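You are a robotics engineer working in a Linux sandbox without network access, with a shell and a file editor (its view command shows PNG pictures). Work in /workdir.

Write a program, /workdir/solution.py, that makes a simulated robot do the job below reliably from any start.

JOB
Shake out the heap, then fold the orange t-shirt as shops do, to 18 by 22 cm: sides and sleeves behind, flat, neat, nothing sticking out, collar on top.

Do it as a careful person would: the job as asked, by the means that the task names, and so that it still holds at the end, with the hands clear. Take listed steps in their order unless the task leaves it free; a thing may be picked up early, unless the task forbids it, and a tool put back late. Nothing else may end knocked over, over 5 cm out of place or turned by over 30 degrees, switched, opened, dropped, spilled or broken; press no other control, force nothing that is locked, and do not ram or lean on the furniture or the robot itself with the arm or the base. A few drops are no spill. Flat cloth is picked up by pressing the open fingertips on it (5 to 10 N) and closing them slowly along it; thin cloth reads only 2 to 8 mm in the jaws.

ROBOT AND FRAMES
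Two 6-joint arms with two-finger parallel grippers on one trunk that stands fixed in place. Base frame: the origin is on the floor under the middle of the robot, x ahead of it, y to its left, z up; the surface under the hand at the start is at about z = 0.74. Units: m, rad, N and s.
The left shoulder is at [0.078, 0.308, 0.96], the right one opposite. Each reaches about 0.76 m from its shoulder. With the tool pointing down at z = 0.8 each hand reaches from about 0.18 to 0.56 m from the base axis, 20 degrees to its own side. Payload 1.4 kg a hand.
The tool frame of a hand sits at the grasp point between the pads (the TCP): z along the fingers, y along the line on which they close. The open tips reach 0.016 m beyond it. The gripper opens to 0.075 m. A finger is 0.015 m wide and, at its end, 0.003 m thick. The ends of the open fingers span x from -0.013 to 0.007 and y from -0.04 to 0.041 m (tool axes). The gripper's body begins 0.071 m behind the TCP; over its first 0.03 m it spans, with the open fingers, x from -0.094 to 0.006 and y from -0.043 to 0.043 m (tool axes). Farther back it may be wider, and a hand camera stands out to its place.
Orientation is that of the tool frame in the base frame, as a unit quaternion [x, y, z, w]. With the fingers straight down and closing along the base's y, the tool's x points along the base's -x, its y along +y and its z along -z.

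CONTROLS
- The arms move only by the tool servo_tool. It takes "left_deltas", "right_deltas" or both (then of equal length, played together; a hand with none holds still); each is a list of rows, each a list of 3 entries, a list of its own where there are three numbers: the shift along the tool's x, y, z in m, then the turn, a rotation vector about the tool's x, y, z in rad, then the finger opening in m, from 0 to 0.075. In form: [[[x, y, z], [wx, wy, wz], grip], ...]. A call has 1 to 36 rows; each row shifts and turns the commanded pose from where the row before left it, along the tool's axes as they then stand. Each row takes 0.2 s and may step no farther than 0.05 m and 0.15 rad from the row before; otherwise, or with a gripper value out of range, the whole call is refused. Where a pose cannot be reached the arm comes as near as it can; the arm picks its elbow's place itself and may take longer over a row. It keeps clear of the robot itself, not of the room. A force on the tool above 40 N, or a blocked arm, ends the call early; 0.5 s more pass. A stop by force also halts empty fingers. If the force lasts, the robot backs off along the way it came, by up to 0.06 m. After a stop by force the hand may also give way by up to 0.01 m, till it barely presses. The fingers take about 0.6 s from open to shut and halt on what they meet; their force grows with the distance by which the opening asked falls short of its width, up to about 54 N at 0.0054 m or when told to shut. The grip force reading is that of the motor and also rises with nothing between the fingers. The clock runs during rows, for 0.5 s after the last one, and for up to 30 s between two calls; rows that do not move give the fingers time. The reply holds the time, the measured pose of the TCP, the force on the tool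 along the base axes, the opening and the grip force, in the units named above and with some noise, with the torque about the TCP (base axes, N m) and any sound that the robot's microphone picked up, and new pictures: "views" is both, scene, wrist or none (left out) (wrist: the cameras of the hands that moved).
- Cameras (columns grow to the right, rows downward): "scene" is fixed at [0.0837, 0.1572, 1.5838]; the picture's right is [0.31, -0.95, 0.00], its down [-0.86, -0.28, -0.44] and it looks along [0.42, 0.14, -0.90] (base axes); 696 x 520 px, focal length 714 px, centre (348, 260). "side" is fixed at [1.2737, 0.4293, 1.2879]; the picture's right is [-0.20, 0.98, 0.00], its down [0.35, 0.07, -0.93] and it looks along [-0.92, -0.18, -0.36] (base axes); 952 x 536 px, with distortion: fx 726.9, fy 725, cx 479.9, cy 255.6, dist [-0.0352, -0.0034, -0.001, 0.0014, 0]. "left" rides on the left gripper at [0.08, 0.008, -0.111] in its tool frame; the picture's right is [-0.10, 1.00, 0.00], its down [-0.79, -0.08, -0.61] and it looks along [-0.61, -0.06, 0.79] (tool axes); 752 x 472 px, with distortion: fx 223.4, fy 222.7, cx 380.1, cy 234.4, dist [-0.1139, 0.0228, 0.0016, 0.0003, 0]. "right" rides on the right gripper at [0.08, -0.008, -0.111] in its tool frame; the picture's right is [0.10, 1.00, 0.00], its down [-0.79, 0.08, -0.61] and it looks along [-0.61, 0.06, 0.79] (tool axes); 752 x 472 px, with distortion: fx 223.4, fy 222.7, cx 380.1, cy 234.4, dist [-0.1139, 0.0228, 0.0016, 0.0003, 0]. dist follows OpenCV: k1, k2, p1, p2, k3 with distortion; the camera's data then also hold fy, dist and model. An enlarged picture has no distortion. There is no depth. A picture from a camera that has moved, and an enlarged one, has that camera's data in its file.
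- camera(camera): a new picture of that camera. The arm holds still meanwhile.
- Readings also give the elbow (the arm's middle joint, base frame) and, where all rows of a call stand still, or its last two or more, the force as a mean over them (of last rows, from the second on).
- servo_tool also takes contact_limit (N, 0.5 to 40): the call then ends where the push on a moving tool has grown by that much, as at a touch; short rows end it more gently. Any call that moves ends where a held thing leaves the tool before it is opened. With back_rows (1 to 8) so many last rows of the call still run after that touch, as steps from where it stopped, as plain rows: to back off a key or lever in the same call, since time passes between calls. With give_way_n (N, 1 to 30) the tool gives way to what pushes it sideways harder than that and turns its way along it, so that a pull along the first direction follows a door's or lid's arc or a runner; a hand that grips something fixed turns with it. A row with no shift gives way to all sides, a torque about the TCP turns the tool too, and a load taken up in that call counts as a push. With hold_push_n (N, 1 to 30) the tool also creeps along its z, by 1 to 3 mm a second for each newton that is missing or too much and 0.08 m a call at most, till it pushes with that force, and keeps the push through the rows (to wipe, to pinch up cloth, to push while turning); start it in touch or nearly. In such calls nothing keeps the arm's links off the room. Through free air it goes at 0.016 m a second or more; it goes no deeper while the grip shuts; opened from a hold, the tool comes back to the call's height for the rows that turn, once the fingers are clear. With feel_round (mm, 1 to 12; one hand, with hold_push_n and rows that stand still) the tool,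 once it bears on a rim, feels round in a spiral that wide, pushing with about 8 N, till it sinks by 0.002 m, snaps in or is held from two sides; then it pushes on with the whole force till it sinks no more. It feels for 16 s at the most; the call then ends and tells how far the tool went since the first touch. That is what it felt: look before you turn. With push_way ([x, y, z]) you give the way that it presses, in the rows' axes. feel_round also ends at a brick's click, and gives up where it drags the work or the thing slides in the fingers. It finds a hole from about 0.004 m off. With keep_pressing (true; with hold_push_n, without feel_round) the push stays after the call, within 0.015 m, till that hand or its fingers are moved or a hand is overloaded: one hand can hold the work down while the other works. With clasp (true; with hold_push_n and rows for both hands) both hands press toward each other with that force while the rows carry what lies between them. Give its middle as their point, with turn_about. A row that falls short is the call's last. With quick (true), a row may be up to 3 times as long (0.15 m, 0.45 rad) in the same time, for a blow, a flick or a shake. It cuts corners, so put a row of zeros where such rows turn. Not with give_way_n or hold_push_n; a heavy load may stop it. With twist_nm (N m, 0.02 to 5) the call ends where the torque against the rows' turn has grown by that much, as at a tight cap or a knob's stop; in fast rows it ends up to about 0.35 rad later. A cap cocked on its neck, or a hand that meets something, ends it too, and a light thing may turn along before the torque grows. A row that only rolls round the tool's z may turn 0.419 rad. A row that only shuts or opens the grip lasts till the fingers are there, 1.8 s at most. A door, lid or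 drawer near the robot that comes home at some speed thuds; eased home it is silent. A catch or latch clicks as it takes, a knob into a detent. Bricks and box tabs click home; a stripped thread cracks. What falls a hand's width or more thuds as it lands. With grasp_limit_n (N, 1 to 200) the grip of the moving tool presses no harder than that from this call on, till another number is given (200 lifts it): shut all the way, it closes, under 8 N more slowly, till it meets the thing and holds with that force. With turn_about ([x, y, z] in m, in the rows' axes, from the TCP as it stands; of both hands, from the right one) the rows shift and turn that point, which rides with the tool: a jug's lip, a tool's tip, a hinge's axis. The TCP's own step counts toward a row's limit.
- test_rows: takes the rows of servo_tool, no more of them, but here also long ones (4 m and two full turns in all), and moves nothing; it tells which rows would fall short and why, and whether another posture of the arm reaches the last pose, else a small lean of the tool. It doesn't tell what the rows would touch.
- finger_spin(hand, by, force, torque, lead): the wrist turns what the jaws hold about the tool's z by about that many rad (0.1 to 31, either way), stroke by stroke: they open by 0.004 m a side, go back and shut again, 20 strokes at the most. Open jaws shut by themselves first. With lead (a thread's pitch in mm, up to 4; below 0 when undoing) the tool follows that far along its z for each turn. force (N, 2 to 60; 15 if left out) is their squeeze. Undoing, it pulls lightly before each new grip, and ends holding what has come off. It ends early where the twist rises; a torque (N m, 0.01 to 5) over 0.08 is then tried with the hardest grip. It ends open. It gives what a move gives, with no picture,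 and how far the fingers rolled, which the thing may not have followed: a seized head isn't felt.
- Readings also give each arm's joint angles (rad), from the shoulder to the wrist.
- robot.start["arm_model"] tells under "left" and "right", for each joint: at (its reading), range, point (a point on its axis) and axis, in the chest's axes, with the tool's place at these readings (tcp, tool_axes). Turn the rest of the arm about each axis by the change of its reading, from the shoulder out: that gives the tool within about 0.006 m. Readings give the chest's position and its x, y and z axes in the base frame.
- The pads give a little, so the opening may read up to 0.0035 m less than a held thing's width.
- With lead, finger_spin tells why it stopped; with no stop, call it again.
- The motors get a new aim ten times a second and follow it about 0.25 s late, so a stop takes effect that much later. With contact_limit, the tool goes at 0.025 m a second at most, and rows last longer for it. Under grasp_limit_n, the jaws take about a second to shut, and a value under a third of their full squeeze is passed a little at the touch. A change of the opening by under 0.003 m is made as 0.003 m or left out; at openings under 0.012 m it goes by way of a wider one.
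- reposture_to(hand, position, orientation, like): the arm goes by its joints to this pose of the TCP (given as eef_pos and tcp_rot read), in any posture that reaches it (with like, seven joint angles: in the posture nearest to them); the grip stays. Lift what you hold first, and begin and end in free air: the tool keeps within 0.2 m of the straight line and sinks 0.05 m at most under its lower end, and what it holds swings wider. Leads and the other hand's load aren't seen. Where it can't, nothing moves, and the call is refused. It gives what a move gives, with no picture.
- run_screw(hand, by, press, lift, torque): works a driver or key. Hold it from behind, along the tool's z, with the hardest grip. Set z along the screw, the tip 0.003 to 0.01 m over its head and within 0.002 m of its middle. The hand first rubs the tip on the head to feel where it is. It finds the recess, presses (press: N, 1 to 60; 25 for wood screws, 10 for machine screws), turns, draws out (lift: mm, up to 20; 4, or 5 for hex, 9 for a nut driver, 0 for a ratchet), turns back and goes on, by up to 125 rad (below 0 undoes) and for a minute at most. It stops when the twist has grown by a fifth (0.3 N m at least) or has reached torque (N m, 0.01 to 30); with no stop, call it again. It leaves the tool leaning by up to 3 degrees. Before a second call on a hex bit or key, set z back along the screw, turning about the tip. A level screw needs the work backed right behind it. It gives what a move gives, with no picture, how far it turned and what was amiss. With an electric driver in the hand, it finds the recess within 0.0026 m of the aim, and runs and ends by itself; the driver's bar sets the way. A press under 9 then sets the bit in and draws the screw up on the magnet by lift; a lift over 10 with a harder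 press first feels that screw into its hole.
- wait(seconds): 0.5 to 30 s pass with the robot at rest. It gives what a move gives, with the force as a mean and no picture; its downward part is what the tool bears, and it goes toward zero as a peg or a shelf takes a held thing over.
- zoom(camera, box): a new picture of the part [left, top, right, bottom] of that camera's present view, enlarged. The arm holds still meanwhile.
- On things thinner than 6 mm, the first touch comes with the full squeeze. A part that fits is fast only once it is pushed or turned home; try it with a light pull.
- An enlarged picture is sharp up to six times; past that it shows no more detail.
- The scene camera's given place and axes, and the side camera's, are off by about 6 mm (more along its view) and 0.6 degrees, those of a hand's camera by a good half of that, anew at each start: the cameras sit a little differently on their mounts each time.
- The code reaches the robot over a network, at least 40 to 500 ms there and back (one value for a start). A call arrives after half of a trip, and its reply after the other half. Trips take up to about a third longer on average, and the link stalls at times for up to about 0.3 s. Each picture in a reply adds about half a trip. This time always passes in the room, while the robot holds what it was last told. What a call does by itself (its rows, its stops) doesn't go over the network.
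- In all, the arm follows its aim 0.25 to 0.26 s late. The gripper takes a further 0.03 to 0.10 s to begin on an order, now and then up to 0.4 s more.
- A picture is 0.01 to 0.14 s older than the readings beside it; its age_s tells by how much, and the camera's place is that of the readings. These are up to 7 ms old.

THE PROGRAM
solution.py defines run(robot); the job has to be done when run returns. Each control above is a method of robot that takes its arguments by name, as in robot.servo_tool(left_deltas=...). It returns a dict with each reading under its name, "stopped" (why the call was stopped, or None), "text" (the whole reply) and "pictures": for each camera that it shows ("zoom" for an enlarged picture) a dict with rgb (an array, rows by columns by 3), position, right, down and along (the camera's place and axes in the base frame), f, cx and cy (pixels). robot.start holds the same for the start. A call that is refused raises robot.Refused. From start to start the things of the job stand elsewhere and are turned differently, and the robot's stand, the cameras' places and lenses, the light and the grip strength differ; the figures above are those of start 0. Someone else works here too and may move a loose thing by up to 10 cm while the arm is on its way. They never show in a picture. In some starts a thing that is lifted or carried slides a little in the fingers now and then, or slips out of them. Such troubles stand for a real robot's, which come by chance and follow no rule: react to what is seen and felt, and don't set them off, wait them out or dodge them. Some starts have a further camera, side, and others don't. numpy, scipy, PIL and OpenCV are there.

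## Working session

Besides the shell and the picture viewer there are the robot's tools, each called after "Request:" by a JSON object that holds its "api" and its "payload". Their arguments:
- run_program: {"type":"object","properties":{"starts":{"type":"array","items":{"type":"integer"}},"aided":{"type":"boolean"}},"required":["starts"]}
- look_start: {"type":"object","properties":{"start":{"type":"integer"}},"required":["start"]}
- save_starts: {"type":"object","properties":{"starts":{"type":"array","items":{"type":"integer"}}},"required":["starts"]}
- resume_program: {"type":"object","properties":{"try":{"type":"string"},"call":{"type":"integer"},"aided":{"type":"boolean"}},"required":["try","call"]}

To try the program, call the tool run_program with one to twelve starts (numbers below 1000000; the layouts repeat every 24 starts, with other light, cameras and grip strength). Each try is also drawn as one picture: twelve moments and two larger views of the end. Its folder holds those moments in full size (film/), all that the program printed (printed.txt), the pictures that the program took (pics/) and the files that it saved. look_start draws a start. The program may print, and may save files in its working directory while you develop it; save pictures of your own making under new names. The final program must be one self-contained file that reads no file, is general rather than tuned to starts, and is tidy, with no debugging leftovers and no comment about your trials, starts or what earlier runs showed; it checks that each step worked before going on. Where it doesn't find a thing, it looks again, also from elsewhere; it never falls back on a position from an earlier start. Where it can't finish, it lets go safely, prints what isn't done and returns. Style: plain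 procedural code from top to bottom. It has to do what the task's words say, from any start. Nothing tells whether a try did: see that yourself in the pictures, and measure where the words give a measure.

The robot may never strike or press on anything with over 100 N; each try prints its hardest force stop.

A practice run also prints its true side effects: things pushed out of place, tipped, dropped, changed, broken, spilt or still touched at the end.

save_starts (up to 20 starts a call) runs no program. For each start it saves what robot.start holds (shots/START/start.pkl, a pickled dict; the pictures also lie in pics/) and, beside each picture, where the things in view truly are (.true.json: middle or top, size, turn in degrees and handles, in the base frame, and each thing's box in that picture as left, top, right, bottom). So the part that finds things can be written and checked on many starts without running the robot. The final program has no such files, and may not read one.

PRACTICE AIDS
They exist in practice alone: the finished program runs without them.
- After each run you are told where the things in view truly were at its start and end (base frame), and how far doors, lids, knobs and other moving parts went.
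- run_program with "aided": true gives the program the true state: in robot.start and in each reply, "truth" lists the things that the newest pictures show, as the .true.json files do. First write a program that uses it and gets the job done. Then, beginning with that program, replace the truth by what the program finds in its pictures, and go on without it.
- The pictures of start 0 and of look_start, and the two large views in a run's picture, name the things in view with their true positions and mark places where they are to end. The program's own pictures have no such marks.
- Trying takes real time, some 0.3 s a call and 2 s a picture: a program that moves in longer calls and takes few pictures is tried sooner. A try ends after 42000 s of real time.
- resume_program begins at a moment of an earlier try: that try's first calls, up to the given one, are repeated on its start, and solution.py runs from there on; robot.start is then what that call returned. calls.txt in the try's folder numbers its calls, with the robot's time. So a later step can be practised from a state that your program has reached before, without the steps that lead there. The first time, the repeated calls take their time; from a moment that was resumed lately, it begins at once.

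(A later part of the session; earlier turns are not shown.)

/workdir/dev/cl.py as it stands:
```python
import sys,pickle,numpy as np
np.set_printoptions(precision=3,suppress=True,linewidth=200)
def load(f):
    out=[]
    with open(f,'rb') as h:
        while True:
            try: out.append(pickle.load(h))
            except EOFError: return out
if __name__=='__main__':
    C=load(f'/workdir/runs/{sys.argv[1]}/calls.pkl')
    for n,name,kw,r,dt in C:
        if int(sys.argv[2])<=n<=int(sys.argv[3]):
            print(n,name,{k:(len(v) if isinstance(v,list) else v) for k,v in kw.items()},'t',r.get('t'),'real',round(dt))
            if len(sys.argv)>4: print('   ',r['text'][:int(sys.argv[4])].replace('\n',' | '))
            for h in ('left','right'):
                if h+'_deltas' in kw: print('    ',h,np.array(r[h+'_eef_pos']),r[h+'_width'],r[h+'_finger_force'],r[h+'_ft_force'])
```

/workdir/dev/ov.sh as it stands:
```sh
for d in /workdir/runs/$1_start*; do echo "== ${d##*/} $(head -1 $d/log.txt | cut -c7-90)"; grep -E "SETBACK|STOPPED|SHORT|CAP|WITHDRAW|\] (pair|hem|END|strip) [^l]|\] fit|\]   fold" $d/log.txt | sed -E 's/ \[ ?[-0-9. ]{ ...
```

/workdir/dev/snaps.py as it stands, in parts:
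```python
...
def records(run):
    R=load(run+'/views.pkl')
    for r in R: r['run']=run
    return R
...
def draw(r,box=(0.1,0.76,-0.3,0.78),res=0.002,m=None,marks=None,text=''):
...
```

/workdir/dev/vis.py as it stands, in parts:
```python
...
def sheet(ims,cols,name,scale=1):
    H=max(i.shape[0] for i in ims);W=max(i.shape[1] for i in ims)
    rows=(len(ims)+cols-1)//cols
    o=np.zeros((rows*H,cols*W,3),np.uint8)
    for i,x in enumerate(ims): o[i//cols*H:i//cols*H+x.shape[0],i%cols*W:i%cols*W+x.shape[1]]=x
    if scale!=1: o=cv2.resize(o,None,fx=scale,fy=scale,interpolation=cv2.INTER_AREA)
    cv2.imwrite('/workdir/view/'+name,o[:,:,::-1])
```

```bash
cd /workdir/dev; cat core.py
```

```text
"""Shakes out a heaped t-shirt and folds it as shops do. Lengths are in m, in the base frame."""
import re
from itertools import product

import cv2
import numpy as np
from scipy.ndimage import distance_transform_edt
from scipy.spatial.distance import cdist
from scipy.spatial.transform import Rotation

HANDS = ("left", "right")
ARM_BASE = {"left": np.array([0.06, 0.3]), "right": np.array([0.06, -0.3])}
TABLE = 0.74
FINGERTIP = 0.016
UP = np.array([0.0, 0.0, 1.0])

CELL = 0.002
GRID_ORIGIN = np.array([0.04, -0.40])
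GRID_SHAPE = (400, 660)
GRID = GRID_ORIGIN + CELL * np.stack(np.indices(GRID_SHAPE), -1)

aim = {}      # hand -> the commanded position, orientation and opening
reading = {}  # the newest readings
droop = {}    # hand -> how far it truly is turned from its reading, in the wrist's axes
shift = {}    # hand -> how far it truly is from its reading, near the table
cast = {}     # camera -> the table's tint in its pictures
table = {}    # the map of the table's speckle, and where the table is free


class Setback(Exception):
    """A step did not work."""


class Disarray(Setback):
    """The shirt lies so that it has to be shaken out anew."""


def unit(vector):
    return vector / np.linalg.norm(vector)


def direction(angle):
    return np.array([np.cos(angle), np.sin(angle)])


def angle_of(vector):
    return np.arctan2(vector[1], vector[0])


def turn(vector):
    return Rotation.from_rotvec(vector).as_matrix()


def at(xy, z):
    return np.array([xy[0], xy[1], z])


# ---------------------------------------------------------------- arms

def facing(heading, tilt=0.0):
    """Fingers down, closing across the heading, their tips tilted toward it."""
    return Rotation.from_euler("ZY", [heading, np.pi - tilt]).as_matrix()


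def wrist_angles(hand, position, orientation):
    """The tool's pitch in the arm's plane, its lean out of that plane, and its roll."""
    x, y, z = orientation.T
    out = at(unit((position - 0.166 * z - 0.044 * x)[:2] - ARM_BASE[hand]), 0)
    pitch = np.arctan2(z @ out, -z[2])
    back = -out * np.cos(pitch) - UP * np.sin(pitch)
    return np.array([pitch, np.arcsin(z @ np.cross(UP, out)), np.arctan2(-back @ y, back @ x)])


def tool_axes(hand, position, pitch, lean, roll):
    """The orientation that these wrist angles give at this position."""
    span = position[:2] - ARM_BASE[hand]
    aside = 0.166 * np.sin(lean) + 0.044 * np.sin(roll) * np.cos(lean)
    azimuth = angle_of(span) - np.arcsin(np.clip(aside / np.linalg.norm(span), -1, 1))
    return Rotation.from_euler("ZY", [azimuth, np.pi - pitch]).as_matrix() @ \
        Rotation.from_euler("XZ", [-lean, roll]).as_matrix()


def reach_margin(hand, position, pitch, lean, roll):
    """Above zero where the arm reaches the pose; the pitch may be an array."""
    aside = 0.166 * np.sin(lean) + 0.044 * np.sin(roll) * np.cos(lean)
    along = 0.074 + 0.166 * np.cos(lean) - 0.044 * np.sin(roll) * np.sin(lean)
    back = 0.044 * np.cos(roll)
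    radius = np.sqrt(max(np.sum((position[:2] - ARM_BASE[hand]) ** 2) - aside ** 2, 0))
    out = radius - along * np.sin(pitch) + back * np.cos(pitch) - 0.02
    up = position[2] + along * np.cos(pitch) + back * np.sin(pitch) - 0.96
    stretch = np.hypot(out, up)
    upper, fore, d = 0.264, 0.2522, np.clip(stretch, 0.02, 0.516)
    shoulder = np.arctan2(out, up) - np.arccos((upper ** 2 + d ** 2 - fore ** 2) / (2 * upper * d))
    elbow = np.pi + 0.24 - np.arccos((upper ** 2 + fore ** 2 - d ** 2) / (2 * upper * fore))
    wrist = np.pi - pitch - shoulder - elbow
    return np.min([(0.504 - stretch) * 10, 1.49 - abs(wrist), 3.0 - elbow, 2.0 - shoulder, shoulder + 1.45], 0)


def reachable(hand, position, angles):
    """These wrist angles, with the pitch changed as little as the arm needs to get there."""
    pitches = angles[0] + np.array(sorted(np.arange(-95, 96) * 0.02, key=abs))
    margins = reach_margin(hand, position, pitches, *angles[1:])
    return np.array([pitches[np.argmax(np.minimum(margins, 0))], angles[1], np.clip(angles[2], -2.0, 2.0)])


def path_to(hand, start, goal, fractions):
    """Reachable poses along the straight line from one aim to the next."""
    first = wrist_angles(hand, *start[:2])
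    last = reachable(hand, goal[0], wrist_angles(hand, *goal[:2]))
    poses = []
    for f in fractions:
        position = start[0] + f * (goal[0] - start[0])
        angles = reachable(hand, position, first + f * (last - first))
        poses.append((position, tool_axes(hand, position, *angles), start[2] + f * (goal[2] - start[2])))
    return poses


def rows_through(poses):
    """The rows of servo_tool that lead through these poses."""
    return [[(a[1].T @ (b[0] - a[0])).tolist(), Rotation.from_matrix(a[1].T @ b[1]).as_rotvec().tolist(),
             float(np.clip(b[2], 0, 0.075))] for a, b in zip(poses, poses[1:])]


def to(position=None, orientation=None, opening=None):
    """A hand's next aim; what is left out stays."""
    return None if position is None else np.array(position, float), orientation, opening


def take_readings(reply):
    reading.update({key: value for key, value in reply.items() if key != "pictures"})


def measured(hand):
    return np.array(reading[hand + "_eef_pos"]), Rotation.from_quat(reading[hand + "_tcp_rot"]).as_matrix()


def move(robot, *waypoints, step=0.048, views="none", lag=0.04, **options):
    """Moves through waypoints, each {hand: to(...)}, and gives the last reply's pictures."""
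    hands = [hand for hand in HANDS if any(hand in waypoint for waypoint in waypoints)]
    poses = {hand: [aim[hand]] for hand in hands}
    widest_turn = 0.44 if options.get("quick") else 0.147
    for waypoint in waypoints:
        starts = {hand: poses[hand][-1] for hand in hands}
        goals = {hand: [old if new is None else new for old, new in zip(starts[hand], waypoint.get(hand, to()))]
                 for hand in hands}
        count = max(1, *(int(np.linalg.norm(goals[h][0] - starts[h][0]) / step + 0.99) for h in hands))
        for _ in range(8):
            legs = {h: path_to(h, starts[h], goals[h], np.arange(1, count + 1) / count) for h in hands}
            widest = max(np.linalg.norm(row[1]) for h in hands for row in rows_through([starts[h]] + legs[h]))
            if widest < widest_turn:
                break
            count = int(count * min(widest / widest_turn, 4) + 1)
        for hand in hands:
            poses[hand] += legs[hand]
    rows = {hand: rows_through(poses[hand]) for hand in hands}
    done, total = 0, len(rows[hands[0]])
    while done < total:
        last = min(done + 36, total)
        try:
            reply = robot.servo_tool(views=views if last == total else "none", **options,
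                                     **{hand + "_deltas": rows[hand][done:last] for hand in hands})
        except robot.Refused as refusal:
            raise Setback("a move was refused: %s" % refusal)
        take_readings(reply)
        short = re.search(r"out of reach.*?row (\d+)", reply["text"])  # a row that falls short is the call's last
        done = min(done + max(int(short[1]), 1), last) if short else last
        aim.update({hand: poses[hand][done] for hand in hands})
        astray = max(np.linalg.norm(measured(hand)[0] - aim[hand][0]) for hand in hands)
        if reply["stopped"] or astray > lag:
            aim.update({hand: measured(hand) + aim[hand][2:] for hand in hands})
            raise Setback(reply["stopped"] or "a hand fell short of its aim")
    return reply["pictures"]


def renew_aims(hands, slack):
    """A hand at rest in free air is near its aim. Where it isn't, a stop has shifted the robot's own aim."""
    for hand in hands:
        position, orientation = measured(hand)
        twist = Rotation.from_matrix(orientation.T @ aim[hand][1]).magnitude()
        if np.linalg.norm(position - aim[hand][0]) > slack or twist > 0.035:
            note('  RENEW', hand, position - aim[hand][0], twist)
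            aim[hand] = position, orientation, aim[hand][2]


# ---------------------------------------------------------------- pictures

def project(view, points):
    """The pixels at which a view shows these points; far outside it for points that it can't show."""
    local = (points - view["position"]).astype(np.float32) @ view["axes"].astype(np.float32)
    depth = np.maximum(local[..., 2], 1e-3)
    x, y = local[..., 0] / depth, local[..., 1] / depth
    r2 = np.minimum(x * x + y * y, 6)
    k1, k2, p1, p2, k3 = map(float, view.get("dist", np.zeros(5)))
    radial = 1 + r2 * (k1 + r2 * (k2 + r2 * k3))
    u = view["cx"] + view["f"] * (x * radial + 2 * p1 * x * y + p2 * (r2 + 2 * x * x))
    v = view["cy"] + view.get("fy", view["f"]) * (y * radial + p1 * (r2 + 2 * y * y) + 2 * p2 * x * y)
    return np.stack([np.where(r2 < 6, u, -1e3), v], -1) - 0.5


def place_view(view, error):
    """Puts a view's camera where it truly is: turned about its pivot and shifted by the six errors."""
    rotation = turn(error[:3])
    view["error"] = error
    view["axes"] = rotation @ view["read_axes"]
    view["position"] = view["pivot"] + rotation @ (view["read_position"] - view["pivot"]) + error[3:]


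def tints_of(image):
    """How magenta and how warm each pixel is, and the logarithm of its brightness."""
    red, green, blue = cv2.split(np.log(image.astype(np.float32) + 3))
    return cv2.merge([red + blue - 2 * green, red - blue]), np.maximum(red, green)


def table_tint(camera, image):
    """The tint that the green table has in this camera."""
    tints, light = tints_of(cv2.blur(image, (4, 4))[::6, ::6])
    tints = tints[light > 3.8]
    if camera not in cast:
        cast[camera] = np.median(tints[tints[:, 0] < np.percentile(tints[:, 0], 25)], 0)
    for _ in range(3):
        alike = tints[np.linalg.norm(tints - cast[camera], axis=1) < 0.12]
        if len(alike) > 800:
            cast[camera] = np.median(alike, 0)
    return cast[camera]


def new_view(camera, picture):
    """A picture with its camera's place as far as it is known so far."""
    view = dict(picture, camera=camera, table_tint=table_tint(camera, picture["rgb"]),
                arms=np.concatenate([arm_balls(hand) for hand in HANDS]), read_position=np.array(picture["position"]),
                read_axes=np.array([picture[key] for key in ("right", "down", "along")]).T)
    if camera in HANDS:
        view["pivot"], orientation = measured(camera)
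        view["wrist"] = wrist_axes(camera, view["pivot"], orientation)
        view["doubt"] = np.array([0.025 if "texture" in table else 0.06] * 3 + [0.005] * 3)
        view["guess"] = np.r_[view["wrist"] @ droop[camera], 0, 0, 0]
    else:
        view["pivot"] = view["read_position"]
        view["doubt"] = np.array([0.01] * 3 + [0.007] * 3)
        view["guess"] = table.get("scene_error", np.zeros(6))
    place_view(view, view["guess"])
    return view


def arm_balls(hand):
    """Balls (x, y, z, radius) that cover an arm from its fingertips to its elbow."""
    position, orientation = measured(hand)
    gripper = np.array([(0, 0, 0.005), (-0.03, 0, -0.08), (-0.09, 0, -0.12), (-0.02, 0, -0.17)])
    gripper = position + gripper @ orientation.T
    joints = np.vstack([gripper, gripper[-1] + 0.07 * UP, reading[hand + "_elbow"]])
    joints = np.c_[joints, (0.015, 0.06, 0.06, 0.08, 0.08, 0.07)]
    return np.concatenate([np.linspace(a, b, 6) for a, b in zip(joints, joints[1:])])


def hidden(view):
    """Where on the grid an arm may stand between the camera and the table."""
    coarse = GRID[2::4, 2::4]
    rays = np.dstack([coarse, np.full(coarse.shape[:2], TABLE)]) - view["position"]
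    centres, radii = view["arms"][:, :3] - view["position"], view["arms"][:, 3]
    ahead = rays @ centres.T / np.linalg.norm(rays, axis=2, keepdims=True)
    behind_ball = (ahead > 0) & (np.sum(centres ** 2, 1) - ahead ** 2 < radii ** 2)
    return cv2.resize(behind_ball.any(2).astype(np.uint8), GRID_SHAPE[::-1]) > 0


def wrist_axes(hand, position, orientation):
    """The tool's axes without its roll."""
    return orientation @ turn([0, 0, -wrist_angles(hand, position, orientation)[2]])


def from_above(view, height=0.0):
    """The view's picture laid on the grid, for things of this height."""
    coarse = GRID[1::4, 1::4] + CELL / 2
    pixels = project(view, np.dstack([coarse, np.full(coarse.shape[:2], TABLE + height)]))
    pixels = cv2.resize(pixels.astype(np.float32), GRID_SHAPE[::-1])
    return cv2.remap(view["rgb"], pixels, None, cv2.INTER_LINEAR)


def disc(radius):
    return cv2.getStructuringElement(cv2.MORPH_ELLIPSE, (2 * round(radius / CELL) + 1,) * 2)


def shaped(mask, operation, radius):
    return cv2.morphologyEx(mask.astype(np.uint8), operation, disc(radius)) > 0


def colours(view, height=0.0):
    """Masks, on the grid, of the bare table and of the orange cloth."""
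    tints, light = tints_of(cv2.GaussianBlur(from_above(view, height), (0, 0), 0.7))
    magenta, warmth = cv2.split(tints - view["table_tint"])
    bare = (abs(magenta) < 0.15) & (abs(warmth) < 0.3) & (light > 3.3)
    return bare, (warmth > 0.55) & (magenta > 0.05) & (magenta < np.minimum(0.82 * warmth, 0.85)) & (light > 3.3)


def speckle(view):
    """The table's fine texture in this view, and how much each cell of it is worth."""
    image = from_above(view)
    bare = shaped(shaped(colours(view)[0], cv2.MORPH_CLOSE, 0.002), cv2.MORPH_ERODE, 0.006).astype(np.float32)
    light = np.log(image.sum(2, dtype=np.float32) + 10)
    ground = cv2.GaussianBlur(light * bare, (0, 0), 3) / (cv2.GaussianBlur(bare, (0, 0), 3) + 1e-6)
    texture = np.clip(cv2.GaussianBlur(light, (0, 0), 0.8) - ground, -0.03, 0.03) * bare
    height = view["position"][2] - TABLE
    pixel = (np.sum((GRID - view["position"][:2]) ** 2, -1) + height ** 2) / height / view["f"]
    return texture, (bare * (pixel < 0.006) / (1 + (pixel / CELL) ** 4)).astype(np.float32)


def matches(first, second, search):
    """Pairs of points at which two speckle maps show the same spot of the table."""
    half, reach = 14, round(search / CELL)
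    cover = [cv2.blur((worth > 0).astype(np.float32), (2 * half + 1,) * 2) for _, worth in (first, second)]
    edge, pairs = half + reach, []
    spots = np.argwhere(((cover[0] > 0.9) & (cover[1] > 0.7))[edge:-edge:14, edge:-edge:14]) * 14 + edge
    for i, j in spots[::len(spots) // 120 + 1]:
        score = cv2.matchTemplate(second[0][i - edge:i + edge + 1, j - edge:j + edge + 1],
                                  first[0][i - half:i + half + 1, j - half:j + half + 1], cv2.TM_CCOEFF_NORMED)
        _, best, _, (b, a) = cv2.minMaxLoc(score)
        if best > 0.28 + 3 * search and 0 < a < 2 * reach and 0 < b < 2 * reach:
            before, after = score[[a - 1, a], [b, b - 1]], score[[a + 1, a], [b, b + 1]]
            peak = (after - before) / (2 * (2 * best - before - after) + 1e-9)
            pairs.append([GRID[i, j], GRID[i, j] + CELL * (peak + (a - reach, b - reach))])
    return np.array(pairs).reshape(-1, 2, 2)


def on_table(view, rays):
    """Where rays of a view meet the table, and how these points move with its six errors."""
    rays = rays @ view["axes"].T
    points = view["position"] + rays * (TABLE - view["position"][2]) / rays[:, 2:]
    arms = points - view["pivot"] - view["error"][3:]
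    motion = np.stack([np.cross(axis, arms) for axis in np.eye(3)] + [arms * 0 + axis for axis in np.eye(3)], -1)
    return points[:, :2], motion[:, :2] - (rays[:, :2] / rays[:, 2:])[..., None] * motion[:, 2:]


def rays_to(view, points):
    return (np.c_[points, np.full(len(points), TABLE)] - view["position"]) @ view["axes"]


def align(views, search):
    """Corrects the cameras' places so that the table's speckle agrees with the map, or else among the views."""
    maps = [speckle(view) for view in views]
    if "texture" in table:
        known = (table["texture"] / (table["worth"] + 1e-6), table["worth"])
        links = [(a, None, matches(maps[a], known, search)) for a in range(len(views))]
    else:
        links = [(a, b, matches(maps[a], maps[b], search)) for a in range(len(views)) for b in range(a)]
    links = [(a, b, rays_to(views[a], pairs[:, 0]), pairs[:, 1] if b is None else rays_to(views[b], pairs[:, 1]))
             for a, b, pairs in links if len(pairs) > 4]
    prior = np.concatenate([view["doubt"] for view in views]) ** -2.0
    for tolerance in np.geomspace(search / 2, 0.001, 8):
        normal, gradient = np.diag(prior), prior * np.concatenate([view["error"] - view["guess"] for view in views])
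        agreed = np.zeros(len(views))
        for a, b, rays, other in links:
            slope = np.zeros((len(rays), 2, len(views), 6))
            points, slope[:, :, a] = on_table(views[a], rays)
            if b is not None:
                other, motion = on_table(views[b], other)
                slope[:, :, b] = -motion
            gaps = points - other
            trust = 1 / (1 + np.sum(gaps ** 2, 1) / tolerance ** 2)
            agreed[[a, a if b is None else b]] += np.sum(trust > 0.3)
            slope = slope.reshape(gaps.size, -1)
            weighted = slope.T * np.repeat(trust, 2) / 0.002 ** 2
            normal, gradient = normal + weighted @ slope, gradient + weighted @ gaps.ravel()
        for view, change in zip(views, np.linalg.solve(normal, gradient).reshape(-1, 6)):
            place_view(view, view["error"] - change)
    for view, count in zip(views, agreed):
        view["agreed"] = count


def remember(view):
    """Adds an aligned view to the map of the table and to what is known of its camera."""
    texture, worth = speckle(view)
    table["texture"] = table.get("texture", 0) + texture * worth
    table["worth"] = table.get("worth", 0) + worth
    if view["camera"] in HANDS:
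        droop[view["camera"]] = view["wrist"].T @ view["error"][:3]
    else:
        table["scene_error"] = view["error"]


def views_of(pictures):
    """The pictures of a reply, each with its camera's true place."""
    views = [new_view(camera, picture) for camera, picture in pictures.items()]
    for view in (view for view in views if view["camera"] in HANDS):
        for searches in ((0.02,), (0.05, 0.02)):
            place_view(view, view["guess"])
            for search in searches:
                align([view], search)
            if view["agreed"] >= 20:
                remember(view)
                break
        if view["agreed"] < 8:
            place_view(view, view["guess"])
    return views


def shirt_mask(views, height=0.003):
    """The shirt's outline from above: what some view shows orange and none shows bare, its print filled in."""
    seen = [colours(view, height) for view in views]
    bare = np.any([shaped(masks[0] & ~hidden(view), cv2.MORPH_OPEN, 0.002) for view, masks in zip(views, seen)], 0)
    cloth = np.any([masks[1] for masks in seen], 0) & ~bare & table["top"]
    outlines = cv2.findContours(shaped(cloth, cv2.MORPH_OPEN, 0.002).astype(np.uint8), cv2.RETR_EXTERNAL,
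                                cv2.CHAIN_APPROX_SIMPLE)[0]
    mask = np.zeros(GRID_SHAPE, np.uint8)
    if outlines:
        cv2.drawContours(mask, [max(outlines, key=cv2.contourArea)], 0, 1, -1)
    return (mask > 0) & ~bare


def hull_of(mask):
    hull = np.zeros(GRID_SHAPE, np.uint8)
    if mask.any():
        cv2.fillConvexPoly(hull, cv2.convexHull(cv2.findNonZero(mask.astype(np.uint8))), 1)
    return hull > 0


def chart_table(views):
    """Aligns the first views with each other and notes where the table is."""
    for search in (0.05, 0.014, 0.008):
        align(views, search)
    for view in views:
        remember(view)
    table["top"] = shaped(hull_of(table["worth"] > 0.05), cv2.MORPH_DILATE, 0.02)


def chart_room(views, mask):
    """Notes where no other thing stands; the parts that the arms may hide stay as the first views showed them."""
    bare = shaped(np.any([colours(view)[0] for view in views], 0), cv2.MORPH_OPEN, 0.01)
    free = shaped(bare | shaped(mask, cv2.MORPH_DILATE, 0.02), cv2.MORPH_CLOSE, 0.03)
    free = table["free"] = np.where((GRID[..., 0] > 0.4) & (GRID[..., 1] > -0.08), free, table.get("free", free))
    table["room"] = CELL * (distance_transform_edt(free) - distance_transform_edt(~free))
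```

```bash
cd /workdir/dev; cat hands.py devlog.py; sed -n 296,305p job.py; bash ov.sh 033 | tail -25
```

```text
# ---------------------------------------------------------------- handling cloth

HULL = np.array([[x, y, z] for x in (-0.094, -0.045, 0.006) for y in (-0.055, 0, 0.055) for z in (-0.075, -0.12)] +
                [[0.1, y, z] for y in (-0.025, 0.025) for z in (-0.1, -0.13)] + [[0, -0.04, -0.2], [0, 0.04, -0.2]])
BEAM = np.array([0.172, 0.47, 0.89])
BRISK = {"quick": True, "step": 0.08}
SQUEEZE = {"grasp_limit_n": 45}


def wrapped(angle):
    return (angle + np.pi) % (2 * np.pi) - np.pi


def cells(points):
    """The grid's indices of these points."""
    indices = np.clip(np.round((points[..., :2] - GRID_ORIGIN) / CELL), 0, np.array(GRID_SHAPE) - 1).astype(int)
    return indices[..., 0], indices[..., 1]


def headed(hand, position, heading, opening=None, tilt=0.0):
    """An aim with the fingers down and as near to this heading as the wrist turns."""
    radial = angle_of(np.asarray(position[:2]) - ARM_BASE[hand])
    return to(position, facing(radial + np.clip(wrapped(heading - radial), -1.85, 1.85), tilt), opening)


def tilt_of(orientation):
    return np.arcsin(-orientation[2, 0])


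def ways_to_stand(hand, spot, closing, heading, tilt):
    """The best orientations in which the fingertips reach a spot on the table, clear of the robot's beam and of
    other things, closing as nearly as they can along a direction, near to a heading and a tilt; with their costs."""
    changes, sides, tilts = np.meshgrid(np.arange(-1.5, 1.51, 0.125), (-1, 1), np.arange(-0.52, 0.62, 0.08))
    headings = angle_of(closing) + sides * np.pi / 2 + changes
    costs = (3 * abs(changes) + abs(tilts - tilt) + 0.4 * abs(wrapped(headings - heading))).ravel()
    orientations = Rotation.from_euler("ZY", np.c_[headings.ravel(), np.pi - tilts.ravel()]).as_matrix()
    positions = at(spot, TABLE) - FINGERTIP * orientations[:, :, 2]
    hulls = positions[:, None] + HULL @ orientations.transpose(0, 2, 1)
    touching = (table["room"][cells(hulls)] < 0.04) & (hulls[..., 0] > 0.4) & (hulls[..., 2] < TABLE + 0.1)
    clear = ~np.any(touching | np.all(hulls < BEAM, 2), 1)
    ways = []
    for k in sorted(np.flatnonzero(clear), key=costs.__getitem__):
        wrist = wrist_angles(hand, positions[k], orientations[k])
        if abs(wrist[2]) < 1.9 and all(reach_margin(hand, positions[k] + UP * dz, *wrist) > 0 for dz in (-0.02, 0.03)):
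            ways.append((costs[k], orientations[k], hulls[k]))
            if len(ways) == 60:
                break
    return ways


def stances_for(wishes):
    """An orientation for each hand's wish (spot, closing, heading, tilt), such that the hands keep apart."""
    ways = [ways_to_stand(hand, *wishes[hand]) if hand in wishes else
            [(0, aim[hand][1], aim[hand][0] + HULL @ aim[hand][1].T)] for hand in HANDS]
    for left, right in sorted(product(*ways), key=lambda both: both[0][0] + both[1][0]):
        leaning_apart = min(tilt_of(left[1]), tilt_of(right[1])) > 0.5
        if cdist(left[2], right[2]).min() > (0.015 if leaning_apart else 0.05):
            return {hand: way[1] for hand, way in zip(HANDS, (left, right)) if hand in wishes}
    raise Setback("the hands can't reach the cloth")


def tips_at(hand, spot, height, orientation, opening=None):
    """The aim that truly brings the fingertips this high over a spot."""
    position = at(spot, TABLE + height) - FINGERTIP * orientation[:, 2] - shift[hand]
    return to(position, turn(-wrist_axes(hand, position, orientation) @ droop[hand]) @ orientation, opening)


def above(hand, height):
    return to(aim[hand][0] + UP * height)


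def hover(robot, spots, stances, openings):
    """Brings the hands just over their spots and gives what each one's camera sees from there."""
    shift.update({hand: np.zeros(3) for hand in spots})
    ways = [{hand: tips_at(hand, spots[hand], height, stances[hand], openings[hand]) for hand in spots}
            for height in (0.135, 0.085, 0.06, 0.055)]
    views = {view["camera"]: view for view in views_of(move(robot, *ways, views="wrist", **BRISK))}
    renew_aims(spots, 0.016)
    for hand in spots:
        shift[hand] = views[hand]["error"][3:] + (measured(hand)[0] - aim[hand][0]) * [0.5, 0.5, 0]
    return views


def press_and_close(robot, spots, stances):
    """Presses the open fingertips on their spots and closes them; an arm is softer the farther it reaches."""
    depths = {hand: 0.007 + 0.045 * np.sum((spots[hand] - ARM_BASE[hand]) ** 2) for hand in spots}
    ways = [{hand: tips_at(hand, spots[hand], height - share * depths[hand], stances[hand]) for hand in spots}
            for height, share in ((0.033, 0), (0.018, 0), (0.008, 0), (0.005, 0.5), (0.001, 1), (0, 1))]
    shut = {hand: to(opening=0.0) for hand in spots}
    try:
        move(robot, *ways, shut, lag=0.05, **SQUEEZE)
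    except Setback:  # stopped by the force of the table: the fingers are down already
        move(robot, shut, **SQUEEZE)


def farthest(mask, way, near=None, within=0.0):
    """The point of a mask that lies farthest in a direction, of those near a point if one is given."""
    points = GRID[mask]
    if near is not None:
        points = points[np.linalg.norm(points - near, axis=1) < within]
    if len(points) < 30:
        raise Setback("no cloth is where it was expected")
    return points[np.argpartition(points @ way, -5)[-5:]].mean(0)


def tip_of(mask, way):
    """The outline's farthest corner in a direction, and the way that it points."""
    points, tip = GRID[mask], None
    for _ in range(2):
        tip = farthest(mask, way, tip, 0.05)
        outward = unit(tip - points[np.linalg.norm(points - tip, axis=1) < 0.045].mean(0))
        way = unit(way + outward)
    return tip, unit(way + outward)


def corner_near(mask, point, outward):
    return farthest(mask, outward, point, 0.045)


def end_near(mask, point, outward):
    return farthest(mask, outward, point, 0.16)


def edge_near(mask, point, outward):
    """Where the line through a point leaves the outline."""
    ahead, aside = ((GRID[mask] - point) @ np.array([outward, outward[::-1] * (-1, 1)]).T).T
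    ahead = ahead[(abs(aside) < 0.005) & (abs(ahead) < 0.045)]
    if len(ahead) < 10:
        raise Setback("no cloth is where it was expected")
    return point + outward * np.sort(ahead)[-3]


def grip(point, outward, heading, find=corner_near, inward=None, aside=0.0, tilt=0.0, bite=0.028):
    """Where to pinch: beside a point of the outline that is looked for again from near, closing along inward. One
    finger comes down on the cloth, a bite from its edge, and the other overhangs it."""
    return {"point": point, "outward": outward, "heading": heading, "find": find, "aside": aside, "tilt": tilt,
            "inward": -outward if inward is None else inward, "bite": bite, "overhang": 0.009}


def holds_cloth(hand, thickness=0.0006):
    return aim[hand][2] == 0 and reading[hand + "_width"] > thickness


def check_hold(hands):
    for hand in hands:
        if not holds_cloth(hand):
            raise Setback("the %s hand holds no cloth" % hand)


def plan_pinch(grips):
    """The spots between the open fingers, the hands' stances over them, and their openings."""
    spots = {hand: g["point"] + g["aside"] + g["inward"] * (g["bite"] - g["overhang"]) / 2 for hand, g in grips.items()}
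    stances = stances_for({hand: (spots[hand], g["inward"], g["heading"], g["tilt"]) for hand, g in grips.items()})
    return spots, stances, {hand: g["bite"] + g["overhang"] for hand, g in grips.items()}


def pinch(robot, grips):
    """Pinches up all layers of the cloth's edge; gives the points under the inner fingers, with the hands'
    orientations."""
    held = {}
    for _ in range(4):
        views, moved = hover(robot, *plan_pinch(grips)), 0
        for hand, g in grips.items():
            found = g["find"](shirt_mask([views[hand]]), g["point"], g["outward"])
            note('  pinch', hand, g['point'], 'moved', (found - g['point']) * 1000, 'agreed', views[hand]['agreed'], 'shift', shift[hand] * 1000)
            g["point"], moved = found, max(moved, np.linalg.norm(found - g["point"]))
        snap(list(views.values()), None, [g['point'] for g in grips.values()], '.pinch')
        if moved > 0.035:
            continue
        spots, stances, openings = plan_pinch(grips)
        for hand, g in grips.items():
            closing = stances[hand][:2, 1]
            held[hand] = spots[hand] + np.sign(closing @ g["inward"]) * closing * openings[hand] / 2, stances[hand]
        press_and_close(robot, spots, stances)
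        for h in grips: note('  closed', h, 'bite', grips[h]['bite'], 'head', round(np.degrees(wrapped(angle_of(stances[h][:2, 1]) - np.pi / 2))), 'tilt', round(np.arccos(-stances[h][2, 2]), 2), 'off', round(np.degrees(np.arccos(min(1, abs(stances[h][:2, 1] @ grips[h]['inward']))))), 'lag', (measured(h)[0] - aim[h][0]) * 1000, reading[h + '_ft_force'][2], 'w', reading[h + '_width'], reading[h + '_finger_force'])  #dev
        missed = [hand for hand in grips if not holds_cloth(hand, 0.0012)]
        if not missed:
            return held
        let_go(robot, missed)
        grips = {hand: dict(g, bite=g["bite"] + 0.008, overhang=g["overhang"] - 0.003)
                 for hand, g in grips.items() if hand in missed}
    raise Setback("the fingers catch no cloth")


def shake(robot, hands):
    """Flaps the hanging cloth to and fro."""
    rest = {hand: aim[hand][0] for hand in hands}
    swings = ({hand: to(rest[hand] + (0.07 * swing, 0, 0)) for hand in hands} for swing in (1, -1, 1, -1, 1, -1, 0))
    move(robot, *swings, step=0.145, lag=0.15, quick=True)
    move(robot, *[{hand: to() for hand in hands}] * 2, lag=0.06)
    note('  settled', DEV['stage'], told())
    check_hold(hands)


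def drawn_back(hand, height):
    """The hand's aim, drawn back along its fingers till it is at least this high."""
    position, orientation, _ = aim[hand]
    return to(position - orientation[:, 2] * max(height - position[2], 0) / max(-orientation[2, 2], 0.7))


def let_go(robot, hands):
    move(robot, {hand: to(opening=0.04) for hand in hands},
         {hand: drawn_back(hand, aim[hand][0][2] + 0.06) for hand in hands}, lag=0.06)


def brush_off(robot, ways):
    """Lets go close over the table, and strokes the pinched edges flat in these directions."""
    move(robot, {hand: to(opening=0.016) for hand in ways},
         {hand: to(aim[hand][0] + at(0.02 * way, 0.004), None, 0.04) for hand, way in ways.items()},
         {hand: to(aim[hand][0] + at(0.03 * way, 0.05)) for hand, way in ways.items()}, lag=0.06)


def nudge(robot, wish, by):
    """The left hand pinches the cloth and draws it this far over the table."""
    stage('nudge')
    spot, stance = pinch(robot, {"left": wish})["left"]
    move(robot, *({"left": tips_at("left", spot + share * by, 0.012, stance)} for share in (0, 1)), step=0.02)
    let_go(robot, ["left"])


def span():
    return np.linalg.norm(measured("left")[0] - measured("right")[0])


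def stretch(robot):
    """Draws the hands apart till the cloth between them is just taut, and gives their distance."""
    while True:
        check_hold(HANDS)
        apart = aim["left"][0] - aim["right"][0]
        note('  stretch', np.linalg.norm(apart), span())
        if np.linalg.norm(apart) - span() > 0.0105 or span() > 0.53:
            return span()
        step = 0.016 * unit(apart)
        move(robot, {"left": to(aim["left"][0] + step), "right": to(aim["right"][0] - step)})


def carry_over(robot, start, orientation, target):
    """The left hand carries a pinched edge over in an arc, and brushes it flat in letting go."""
    closing = orientation[:2, 1]
    arrival = stances_for({"left": (target, closing, angle_of(closing) - np.pi / 2, tilt_of(orientation))})["left"]
    ways = []
    for angle in np.linspace(0.7, np.pi, 6):
        spot = start + (target - start) * (1 - np.cos(angle)) / 2
        height = 0.006 * (1 + angle / np.pi) + (0.012 + 0.3 * np.linalg.norm(target - start)) * np.sin(angle)
        ways.append({"left": tips_at("left", spot, height, orientation if angle < 1.5 else arrival)})
    move(robot, *ways, step=0.035)
    check_hold(["left"])
    brush_off(robot, {"left": unit(target - start)})


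# ---- development only
import os, pickle, time
np.set_printoptions(precision=3, suppress=True, linewidth=200)
DEV = {'n': 0, 'stage': '', 't0': time.time()}
def note(*a):
    a = [round(float(x), 4) if isinstance(x, (float, np.floating)) else x for x in a]
    with open('log.txt', 'a') as f: print(f"[{DEV['n']} t{reading.get('t',0)}]", *a, file=f)
def stage(name):
    DEV['stage'] = name
    if 'mock' in DEV: DEV['mock'].stage(name)
def startno():
    return int(os.getcwd().split('start')[-1].split('_')[0])
def tryno():
    return int(os.getcwd().split('/')[-1].split('_')[0])
class Cap(Exception): pass
class Logged:
    def __init__(s, robot):
        s.robot = robot; s.start = robot.start; s.Refused = robot.Refused
        pickle.dump(robot.start, open('start.pkl', 'wb'))
    def __getattr__(s, name):
        def call(**kw):
            t = time.time(); r = getattr(s.robot, name)(**kw); DEV['n'] += 1
            lean = dict(r, pictures={c: {k: v for k, v in p.items() if k != 'rgb'} for c, p in r.get('pictures', {}).items()})
            if 'truth' in r:
                lean['truth'] = [x for x in r['truth'] if 'shirt' in x['name']]
                if lean['truth']: DEV['truth'] = lean['truth'][0]
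            with open('calls.pkl', 'ab') as f: pickle.dump((DEV['n'], name, kw, lean, time.time() - t), f)
            if time.time() - DEV['t0'] > DEV.get('cap', 8500): note('CAP'); DEV['cap'] = 1e9; raise Cap
            if r.get('stopped'): note('STOPPED', r['stopped'])
            if 'out of reach' in r.get('text', ''): note('SHORT', r['text'][r['text'].index('out of reach') - 11:][:220].split('\n')[0])
            return r
        return call
def snap(views, mask=None, marks=(), tag=''):
    lean = [dict(v, rgb=cv2.imencode('.jpg', v['rgb'], [1, 95])[1]) for v in views]
    with open('views.pkl', 'ab') as f:
        pickle.dump(dict(n=DEV['n'], tag=DEV['stage'] + tag, views=lean, mask=None if mask is None else np.packbits(mask), marks=np.array(marks), truth=DEV.get('truth'),
                         aim=dict(aim), hands={h: measured(h) for h in aim}, state=(dict(droop), dict(cast), dict(shift))), f)
def truth():
    t = DEV.get('truth'); return np.array(t['own_corners'] + [t['neck']]) if t else np.zeros((5, 3))
def told():
    t = DEV.get('truth'); return f"open {t['lies_open']} top {t['top_z']} {truth().ravel()}" if t else ''
def held_names():
    d = np.array([np.linalg.norm(truth() - measured(h)[0], axis=1) for h in HANDS]); return [(int(x.argmin()), round(float(x.min()), 3)) for x in d]
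def profile(mask, frame):
    points = local(frame, GRID[mask]); ends = np.percentile(points[:, 1], [0.2, 99.8])
    rows = [np.percentile(points[abs(points[:, 1] - v) < 0.008, 0], [0.5, 99.5]) for v in np.linspace(ends[0] + 0.02, ends[1] - 0.05, 7)]
    note('  profile', ends, np.array(rows).T.ravel())
P = {}
def true_face_up():
    c = truth(); return float(np.sign(np.cross(c[1] - c[0], c[4] - c[0])[2]))


def spread_out(robot):
    """Shakes the shirt that both hands have by its sleeves, by its hem and by one side, and lays it open."""
    hold_by_hem(robot)
    hold_lengthwise(robot)
    stage('long')
    shake_and_lay(robot, lay_place(0.31, (CREASE, 0)), {"left": 0.055, "right": HALF_WIDTH}, 0.33, -1.3, 0.12)


[59 t145.0] fit 0.0033 [0.302 0.229] 85 face_up False [0, 0, 0, 0, 0] true -1.0
[71 t172.0] strip [0.322 0.234] 87 0.4275 0.1743
[77 t186.2] strip [ 0.336 -0.14 ] 94 0.426 0.1793
[82 t195.3] strip [ 0.332 -0.138] 92 0.424 0.1818
[88 t209.0]   fold 0.2168 -0.0034 bottom 0.0069
[93 t221.2] END [0.19  0.226] 0.938 True v -0.0155 0.2067 open 0.26 top 0.778
== 033_start151 0] survey [477, 424, 411, 440, 493, 396, 263] {'left': array([-0.263, -0.147], dtype
[20 t44.1] pair [(2, 0.014), (3, 0.025)] 0.4837 open 0.41 top 0.87
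[29 t63.5] hem [(1, 0.005), (0, 0.057)] 0.2628 open 0.44 top 0.964
[43 t92.5] fit 0.0058 [0.297 0.145] 104 face_up True [0, 328, 345, 0, 0] true 1.0
[53 t117.6] fit 0.0045 [0.298 0.225] 92 face_up False [0, 0, 0, 0, 0] true -1.0
[61 t137.3] strip [0.319 0.235] 93 0.42 0.1888
[67 t152.1] strip [ 0.323 -0.138] 88 0.4221 0.1913
[73 t167.2]   fold 0.2177 -0.0029 bottom 0.0074
[78 t180.5] END [0.2   0.224] 0.9449 True v -0.0067 0.2116 open 0.28 top 0.783
== 033_start158 8] survey [508, 468, 381, 521, 529, 375, 368] {'left': array([-0.302, -0.042], dtype
[17 t40.3] pair [(3, 0.027), (2, 0.021)] 0.4649 open 0.44 top 0.883
[26 t59.2] hem [(0, 0.018), (1, 0.06)] 0.2489 open 0.49 top 0.966
[38 t86.8] fit 0.0045 [0.307 0.064] 92 face_up False [0, 0, 0, 0, 0] true -1.0
[48 t111.7] fit 0.0043 [0.288 0.121] 91 face_up True [0, 75, 121, 0, 0] true 1.0
[58 t141.1] fit 0.0031 [0.306 0.102] 89 face_up False [0, 0, 0, 0, 0] true -1.0
[66 t164.5] strip [0.31 0.11] 89 0.4189 0.1637
[72 t178.2] strip [ 0.325 -0.134] 90 0.4122 0.1642
[78 t192.5]   fold 0.2101 -0.0054 bottom 0.008
[83 t204.5] END [0.178 0.226] 0.9272 True v -0.012 0.2061 open 0.25 top 0.779
```

```bash
cd /workdir/dev; python snaps.py a.png 7 0.72 '033_start13[68]' 'flat.look' 0.08 0.66 -0.05 0.72; cat snaps.py; cat rolled.py | head -60
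```

```text
"""usage: snaps.py out cols scale runglob tagregex [box x0 x1 y0 y1]"""
import sys,glob,re,pickle,cv2,numpy as np,core
from cl import load
from vis import sheet
def records(run):
    R=load(run+'/views.pkl')
    for r in R: r['run']=run
    return R
def views(r): return [dict(v,rgb=cv2.imdecode(v['rgb'],1)) for v in r['views']]
def mask(r): return None if r['mask'] is None else np.unpackbits(r['mask'])[:400*660].reshape(400,660)>0
def draw(r,box=(0.1,0.76,-0.3,0.78),res=0.002,m=None,marks=None,text=''):
    X,Y=np.meshgrid(np.arange(box[1],box[0],-res),np.arange(box[3],box[2],-res),indexing='ij'); P=np.dstack([X,Y,X*0+0.744]); num=0; den=1e-9
    for v in views(r):
        im=cv2.remap(v['rgb'],core.project(v,P).astype(np.float32),None,cv2.INTER_LINEAR)
        t,l=core.tints_of(cv2.GaussianBlur(im,(0,0),0.7)); t=t-v['table_tint']; good=((abs(t[...,0])<0.15)&(abs(t[...,1])<0.3)|(t[...,1]>0.55))&(l>3.3)
        h=v['position'][2]-0.74; px=(np.sum((P[...,:2]-v['position'][:2])**2,-1)+h*h)/h/v['f']
        w=(good+0.002*(im.sum(2)>0))*(0.002/px)**4*(0.5 if v['camera']=='scene' else 1); num=num+im*w[...,None]; den=den+w[...,None]
    im=np.ascontiguousarray((num/den).astype(np.uint8)); pix=lambda p:np.round(np.stack([box[3]-p[...,1],box[1]-p[...,0]],-1)/res).astype(np.int32)
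    m=mask(r) if m is None else m
    if m is not None:
        for c in cv2.findContours(m.astype(np.uint8),cv2.RETR_LIST,cv2.CHAIN_APPROX_NONE)[0]: cv2.polylines(im,[pix(core.GRID[c[:,0,1],c[:,0,0]])],True,(255,255,255),1)
    for k,p in enumerate(r['marks'] if marks is None else marks): cv2.circle(im,tuple(map(int,pix(np.array(p[:2])))),3,[(0,0,255),(255,0,255),(0,255,255),(255,255,0),(0,0,0),(255,255,255)][k%6],-1)
    o=f" o{r['truth']['lies_open']} z{r['truth']['top_z']}" if r['truth'] else ''
    cv2.putText(im,f"{r['run'].split('start')[1]} {r['n']} {r['tag']}{o} {text}",(3,16),0,0.55,(255,255,0),2); return im
if __name__=='__main__':
    box=tuple(map(float,sys.argv[6:10])) or (0.1,0.76,-0.3,0.78); ims=[]
    for run in sorted(glob.glob(sys.argv[4] if sys.argv[4][0]=='/' else '/workdir/runs/'+sys.argv[4])):
        ims+=[draw(r,box,0.002/float(sys.argv[3])) for r in records(run) if re.search(sys.argv[5],r['tag'])]
    sheet(ims,int(sys.argv[2]),sys.argv[1],1)
import sys,glob,re,pickle,numpy as np,core
from snaps import *
from cl import load
G={}; exec(open('core.py').read()+open('hands.py').read()+open('job.py').read()+open('devlog.py').read(),G)
def roll(r):
    m=mask(r); c=np.array(r['truth']['own_corners'])[:2,:2]; far=c[c[:,0].argmax()]; near=c[c[:,0].argmin()]
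    P=core.GRID[m]; d=(far-near)/np.linalg.norm(far-near); n=np.array([-d[1],d[0]]); n=n*np.sign(n[1])
    Q=P[abs((P-far)@n)<0.03]
    return ((Q-far)@d).max()
out=[]
for run in sorted(sum([glob.glob('/workdir/runs/%s_start*'%b) for b in sys.argv[1:]],[])):
    R=records(run); L=open(run+'/log.txt').read().split('\n')
    for k,r in enumerate(R):
        if r['tag'] in('turn.pinch',) and len(r['views'])==2 and k+1<len(R) and R[k+1]['tag']=='flat.look':
            prev=[q for q in R[:k] if q['tag']=='flat.look'][-1]
            l=[x for x in L if x.startswith('[%d '%(r['n']+1)) and 'closed right' in x][0]; p=[x for x in L if x.startswith('[%d '%r['n']) and 'pinch right' in x][0]
            out.append(dict(run=run,n=r['n'],before=roll(prev),after=roll(R[k+1]),k=k,line=l[l.index('head'):],p=p[p.index('right')+6:]))
for o in sorted(out,key=lambda o:o['before']-o['after']): print(o['run'][-12:].replace('_start',' '),o['n'],'%.3f %.3f'%(o['before'],o['after']),o['line'],'|',re.sub(r'\s+',' ',o['p'])[:60])
pickle.dump(out,open('rolled.pkl','wb'))
```

View /workdir/view/a.png

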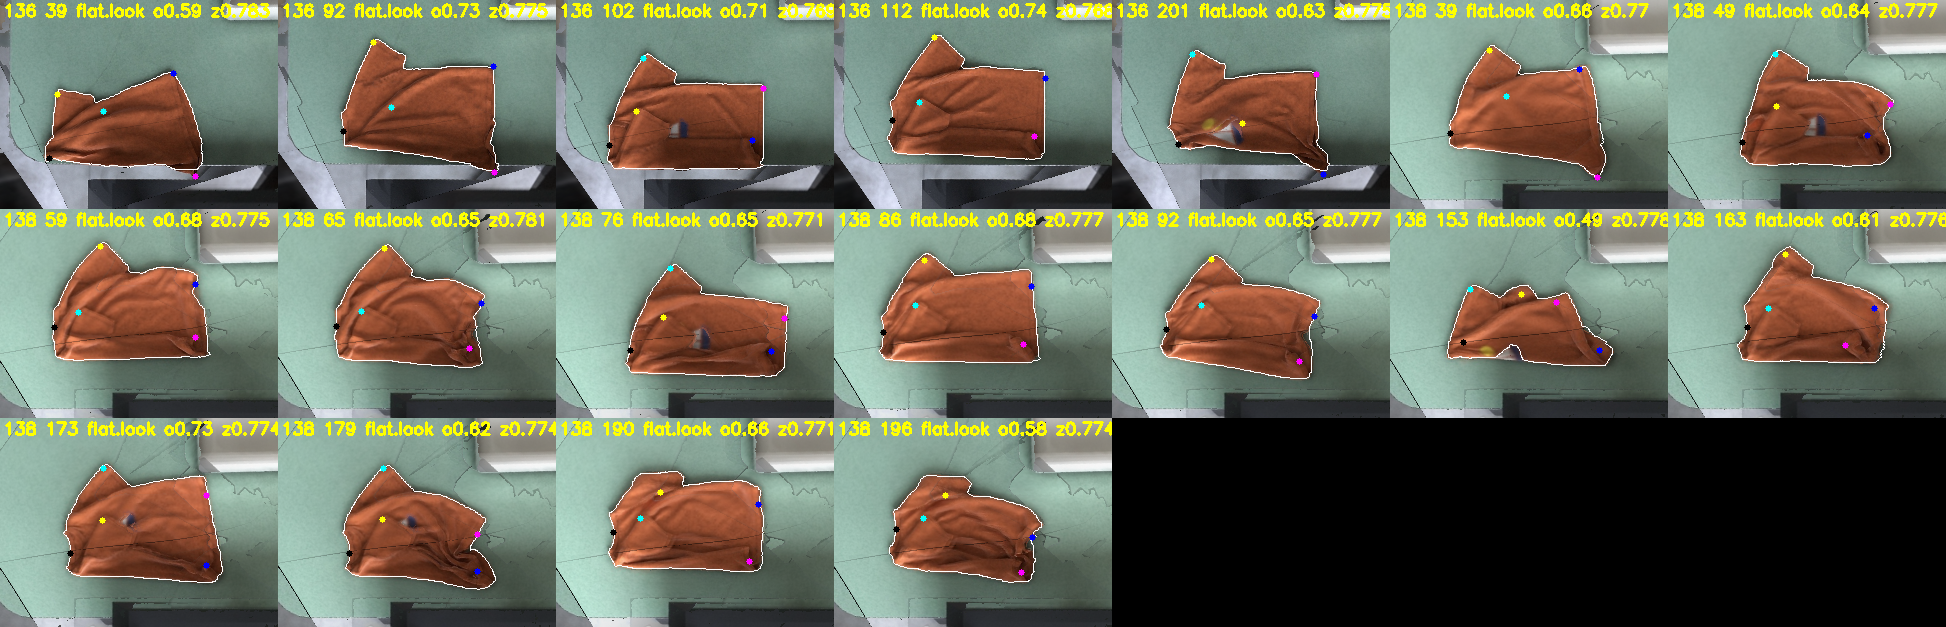

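```bash
cd /workdir/dev; cat > first.py <<'E'
import sys,glob
from snaps import *
ims=[]
for b in sys.argv[1:]:
  for run in sorted(glob.glob('/workdir/runs/%s_start*'%b)):
    R=records(run)
    k=[i for i,r in enumerate(R) if r['tag']=='flat.look']
    if k: ims.append(draw(R[k[0]],(0.1,0.64,-0.02,0.7),0.002/0.88))
sheet(ims,6,'a.png',1)
E
python first.py 032 033
```

```text
(no output)
```

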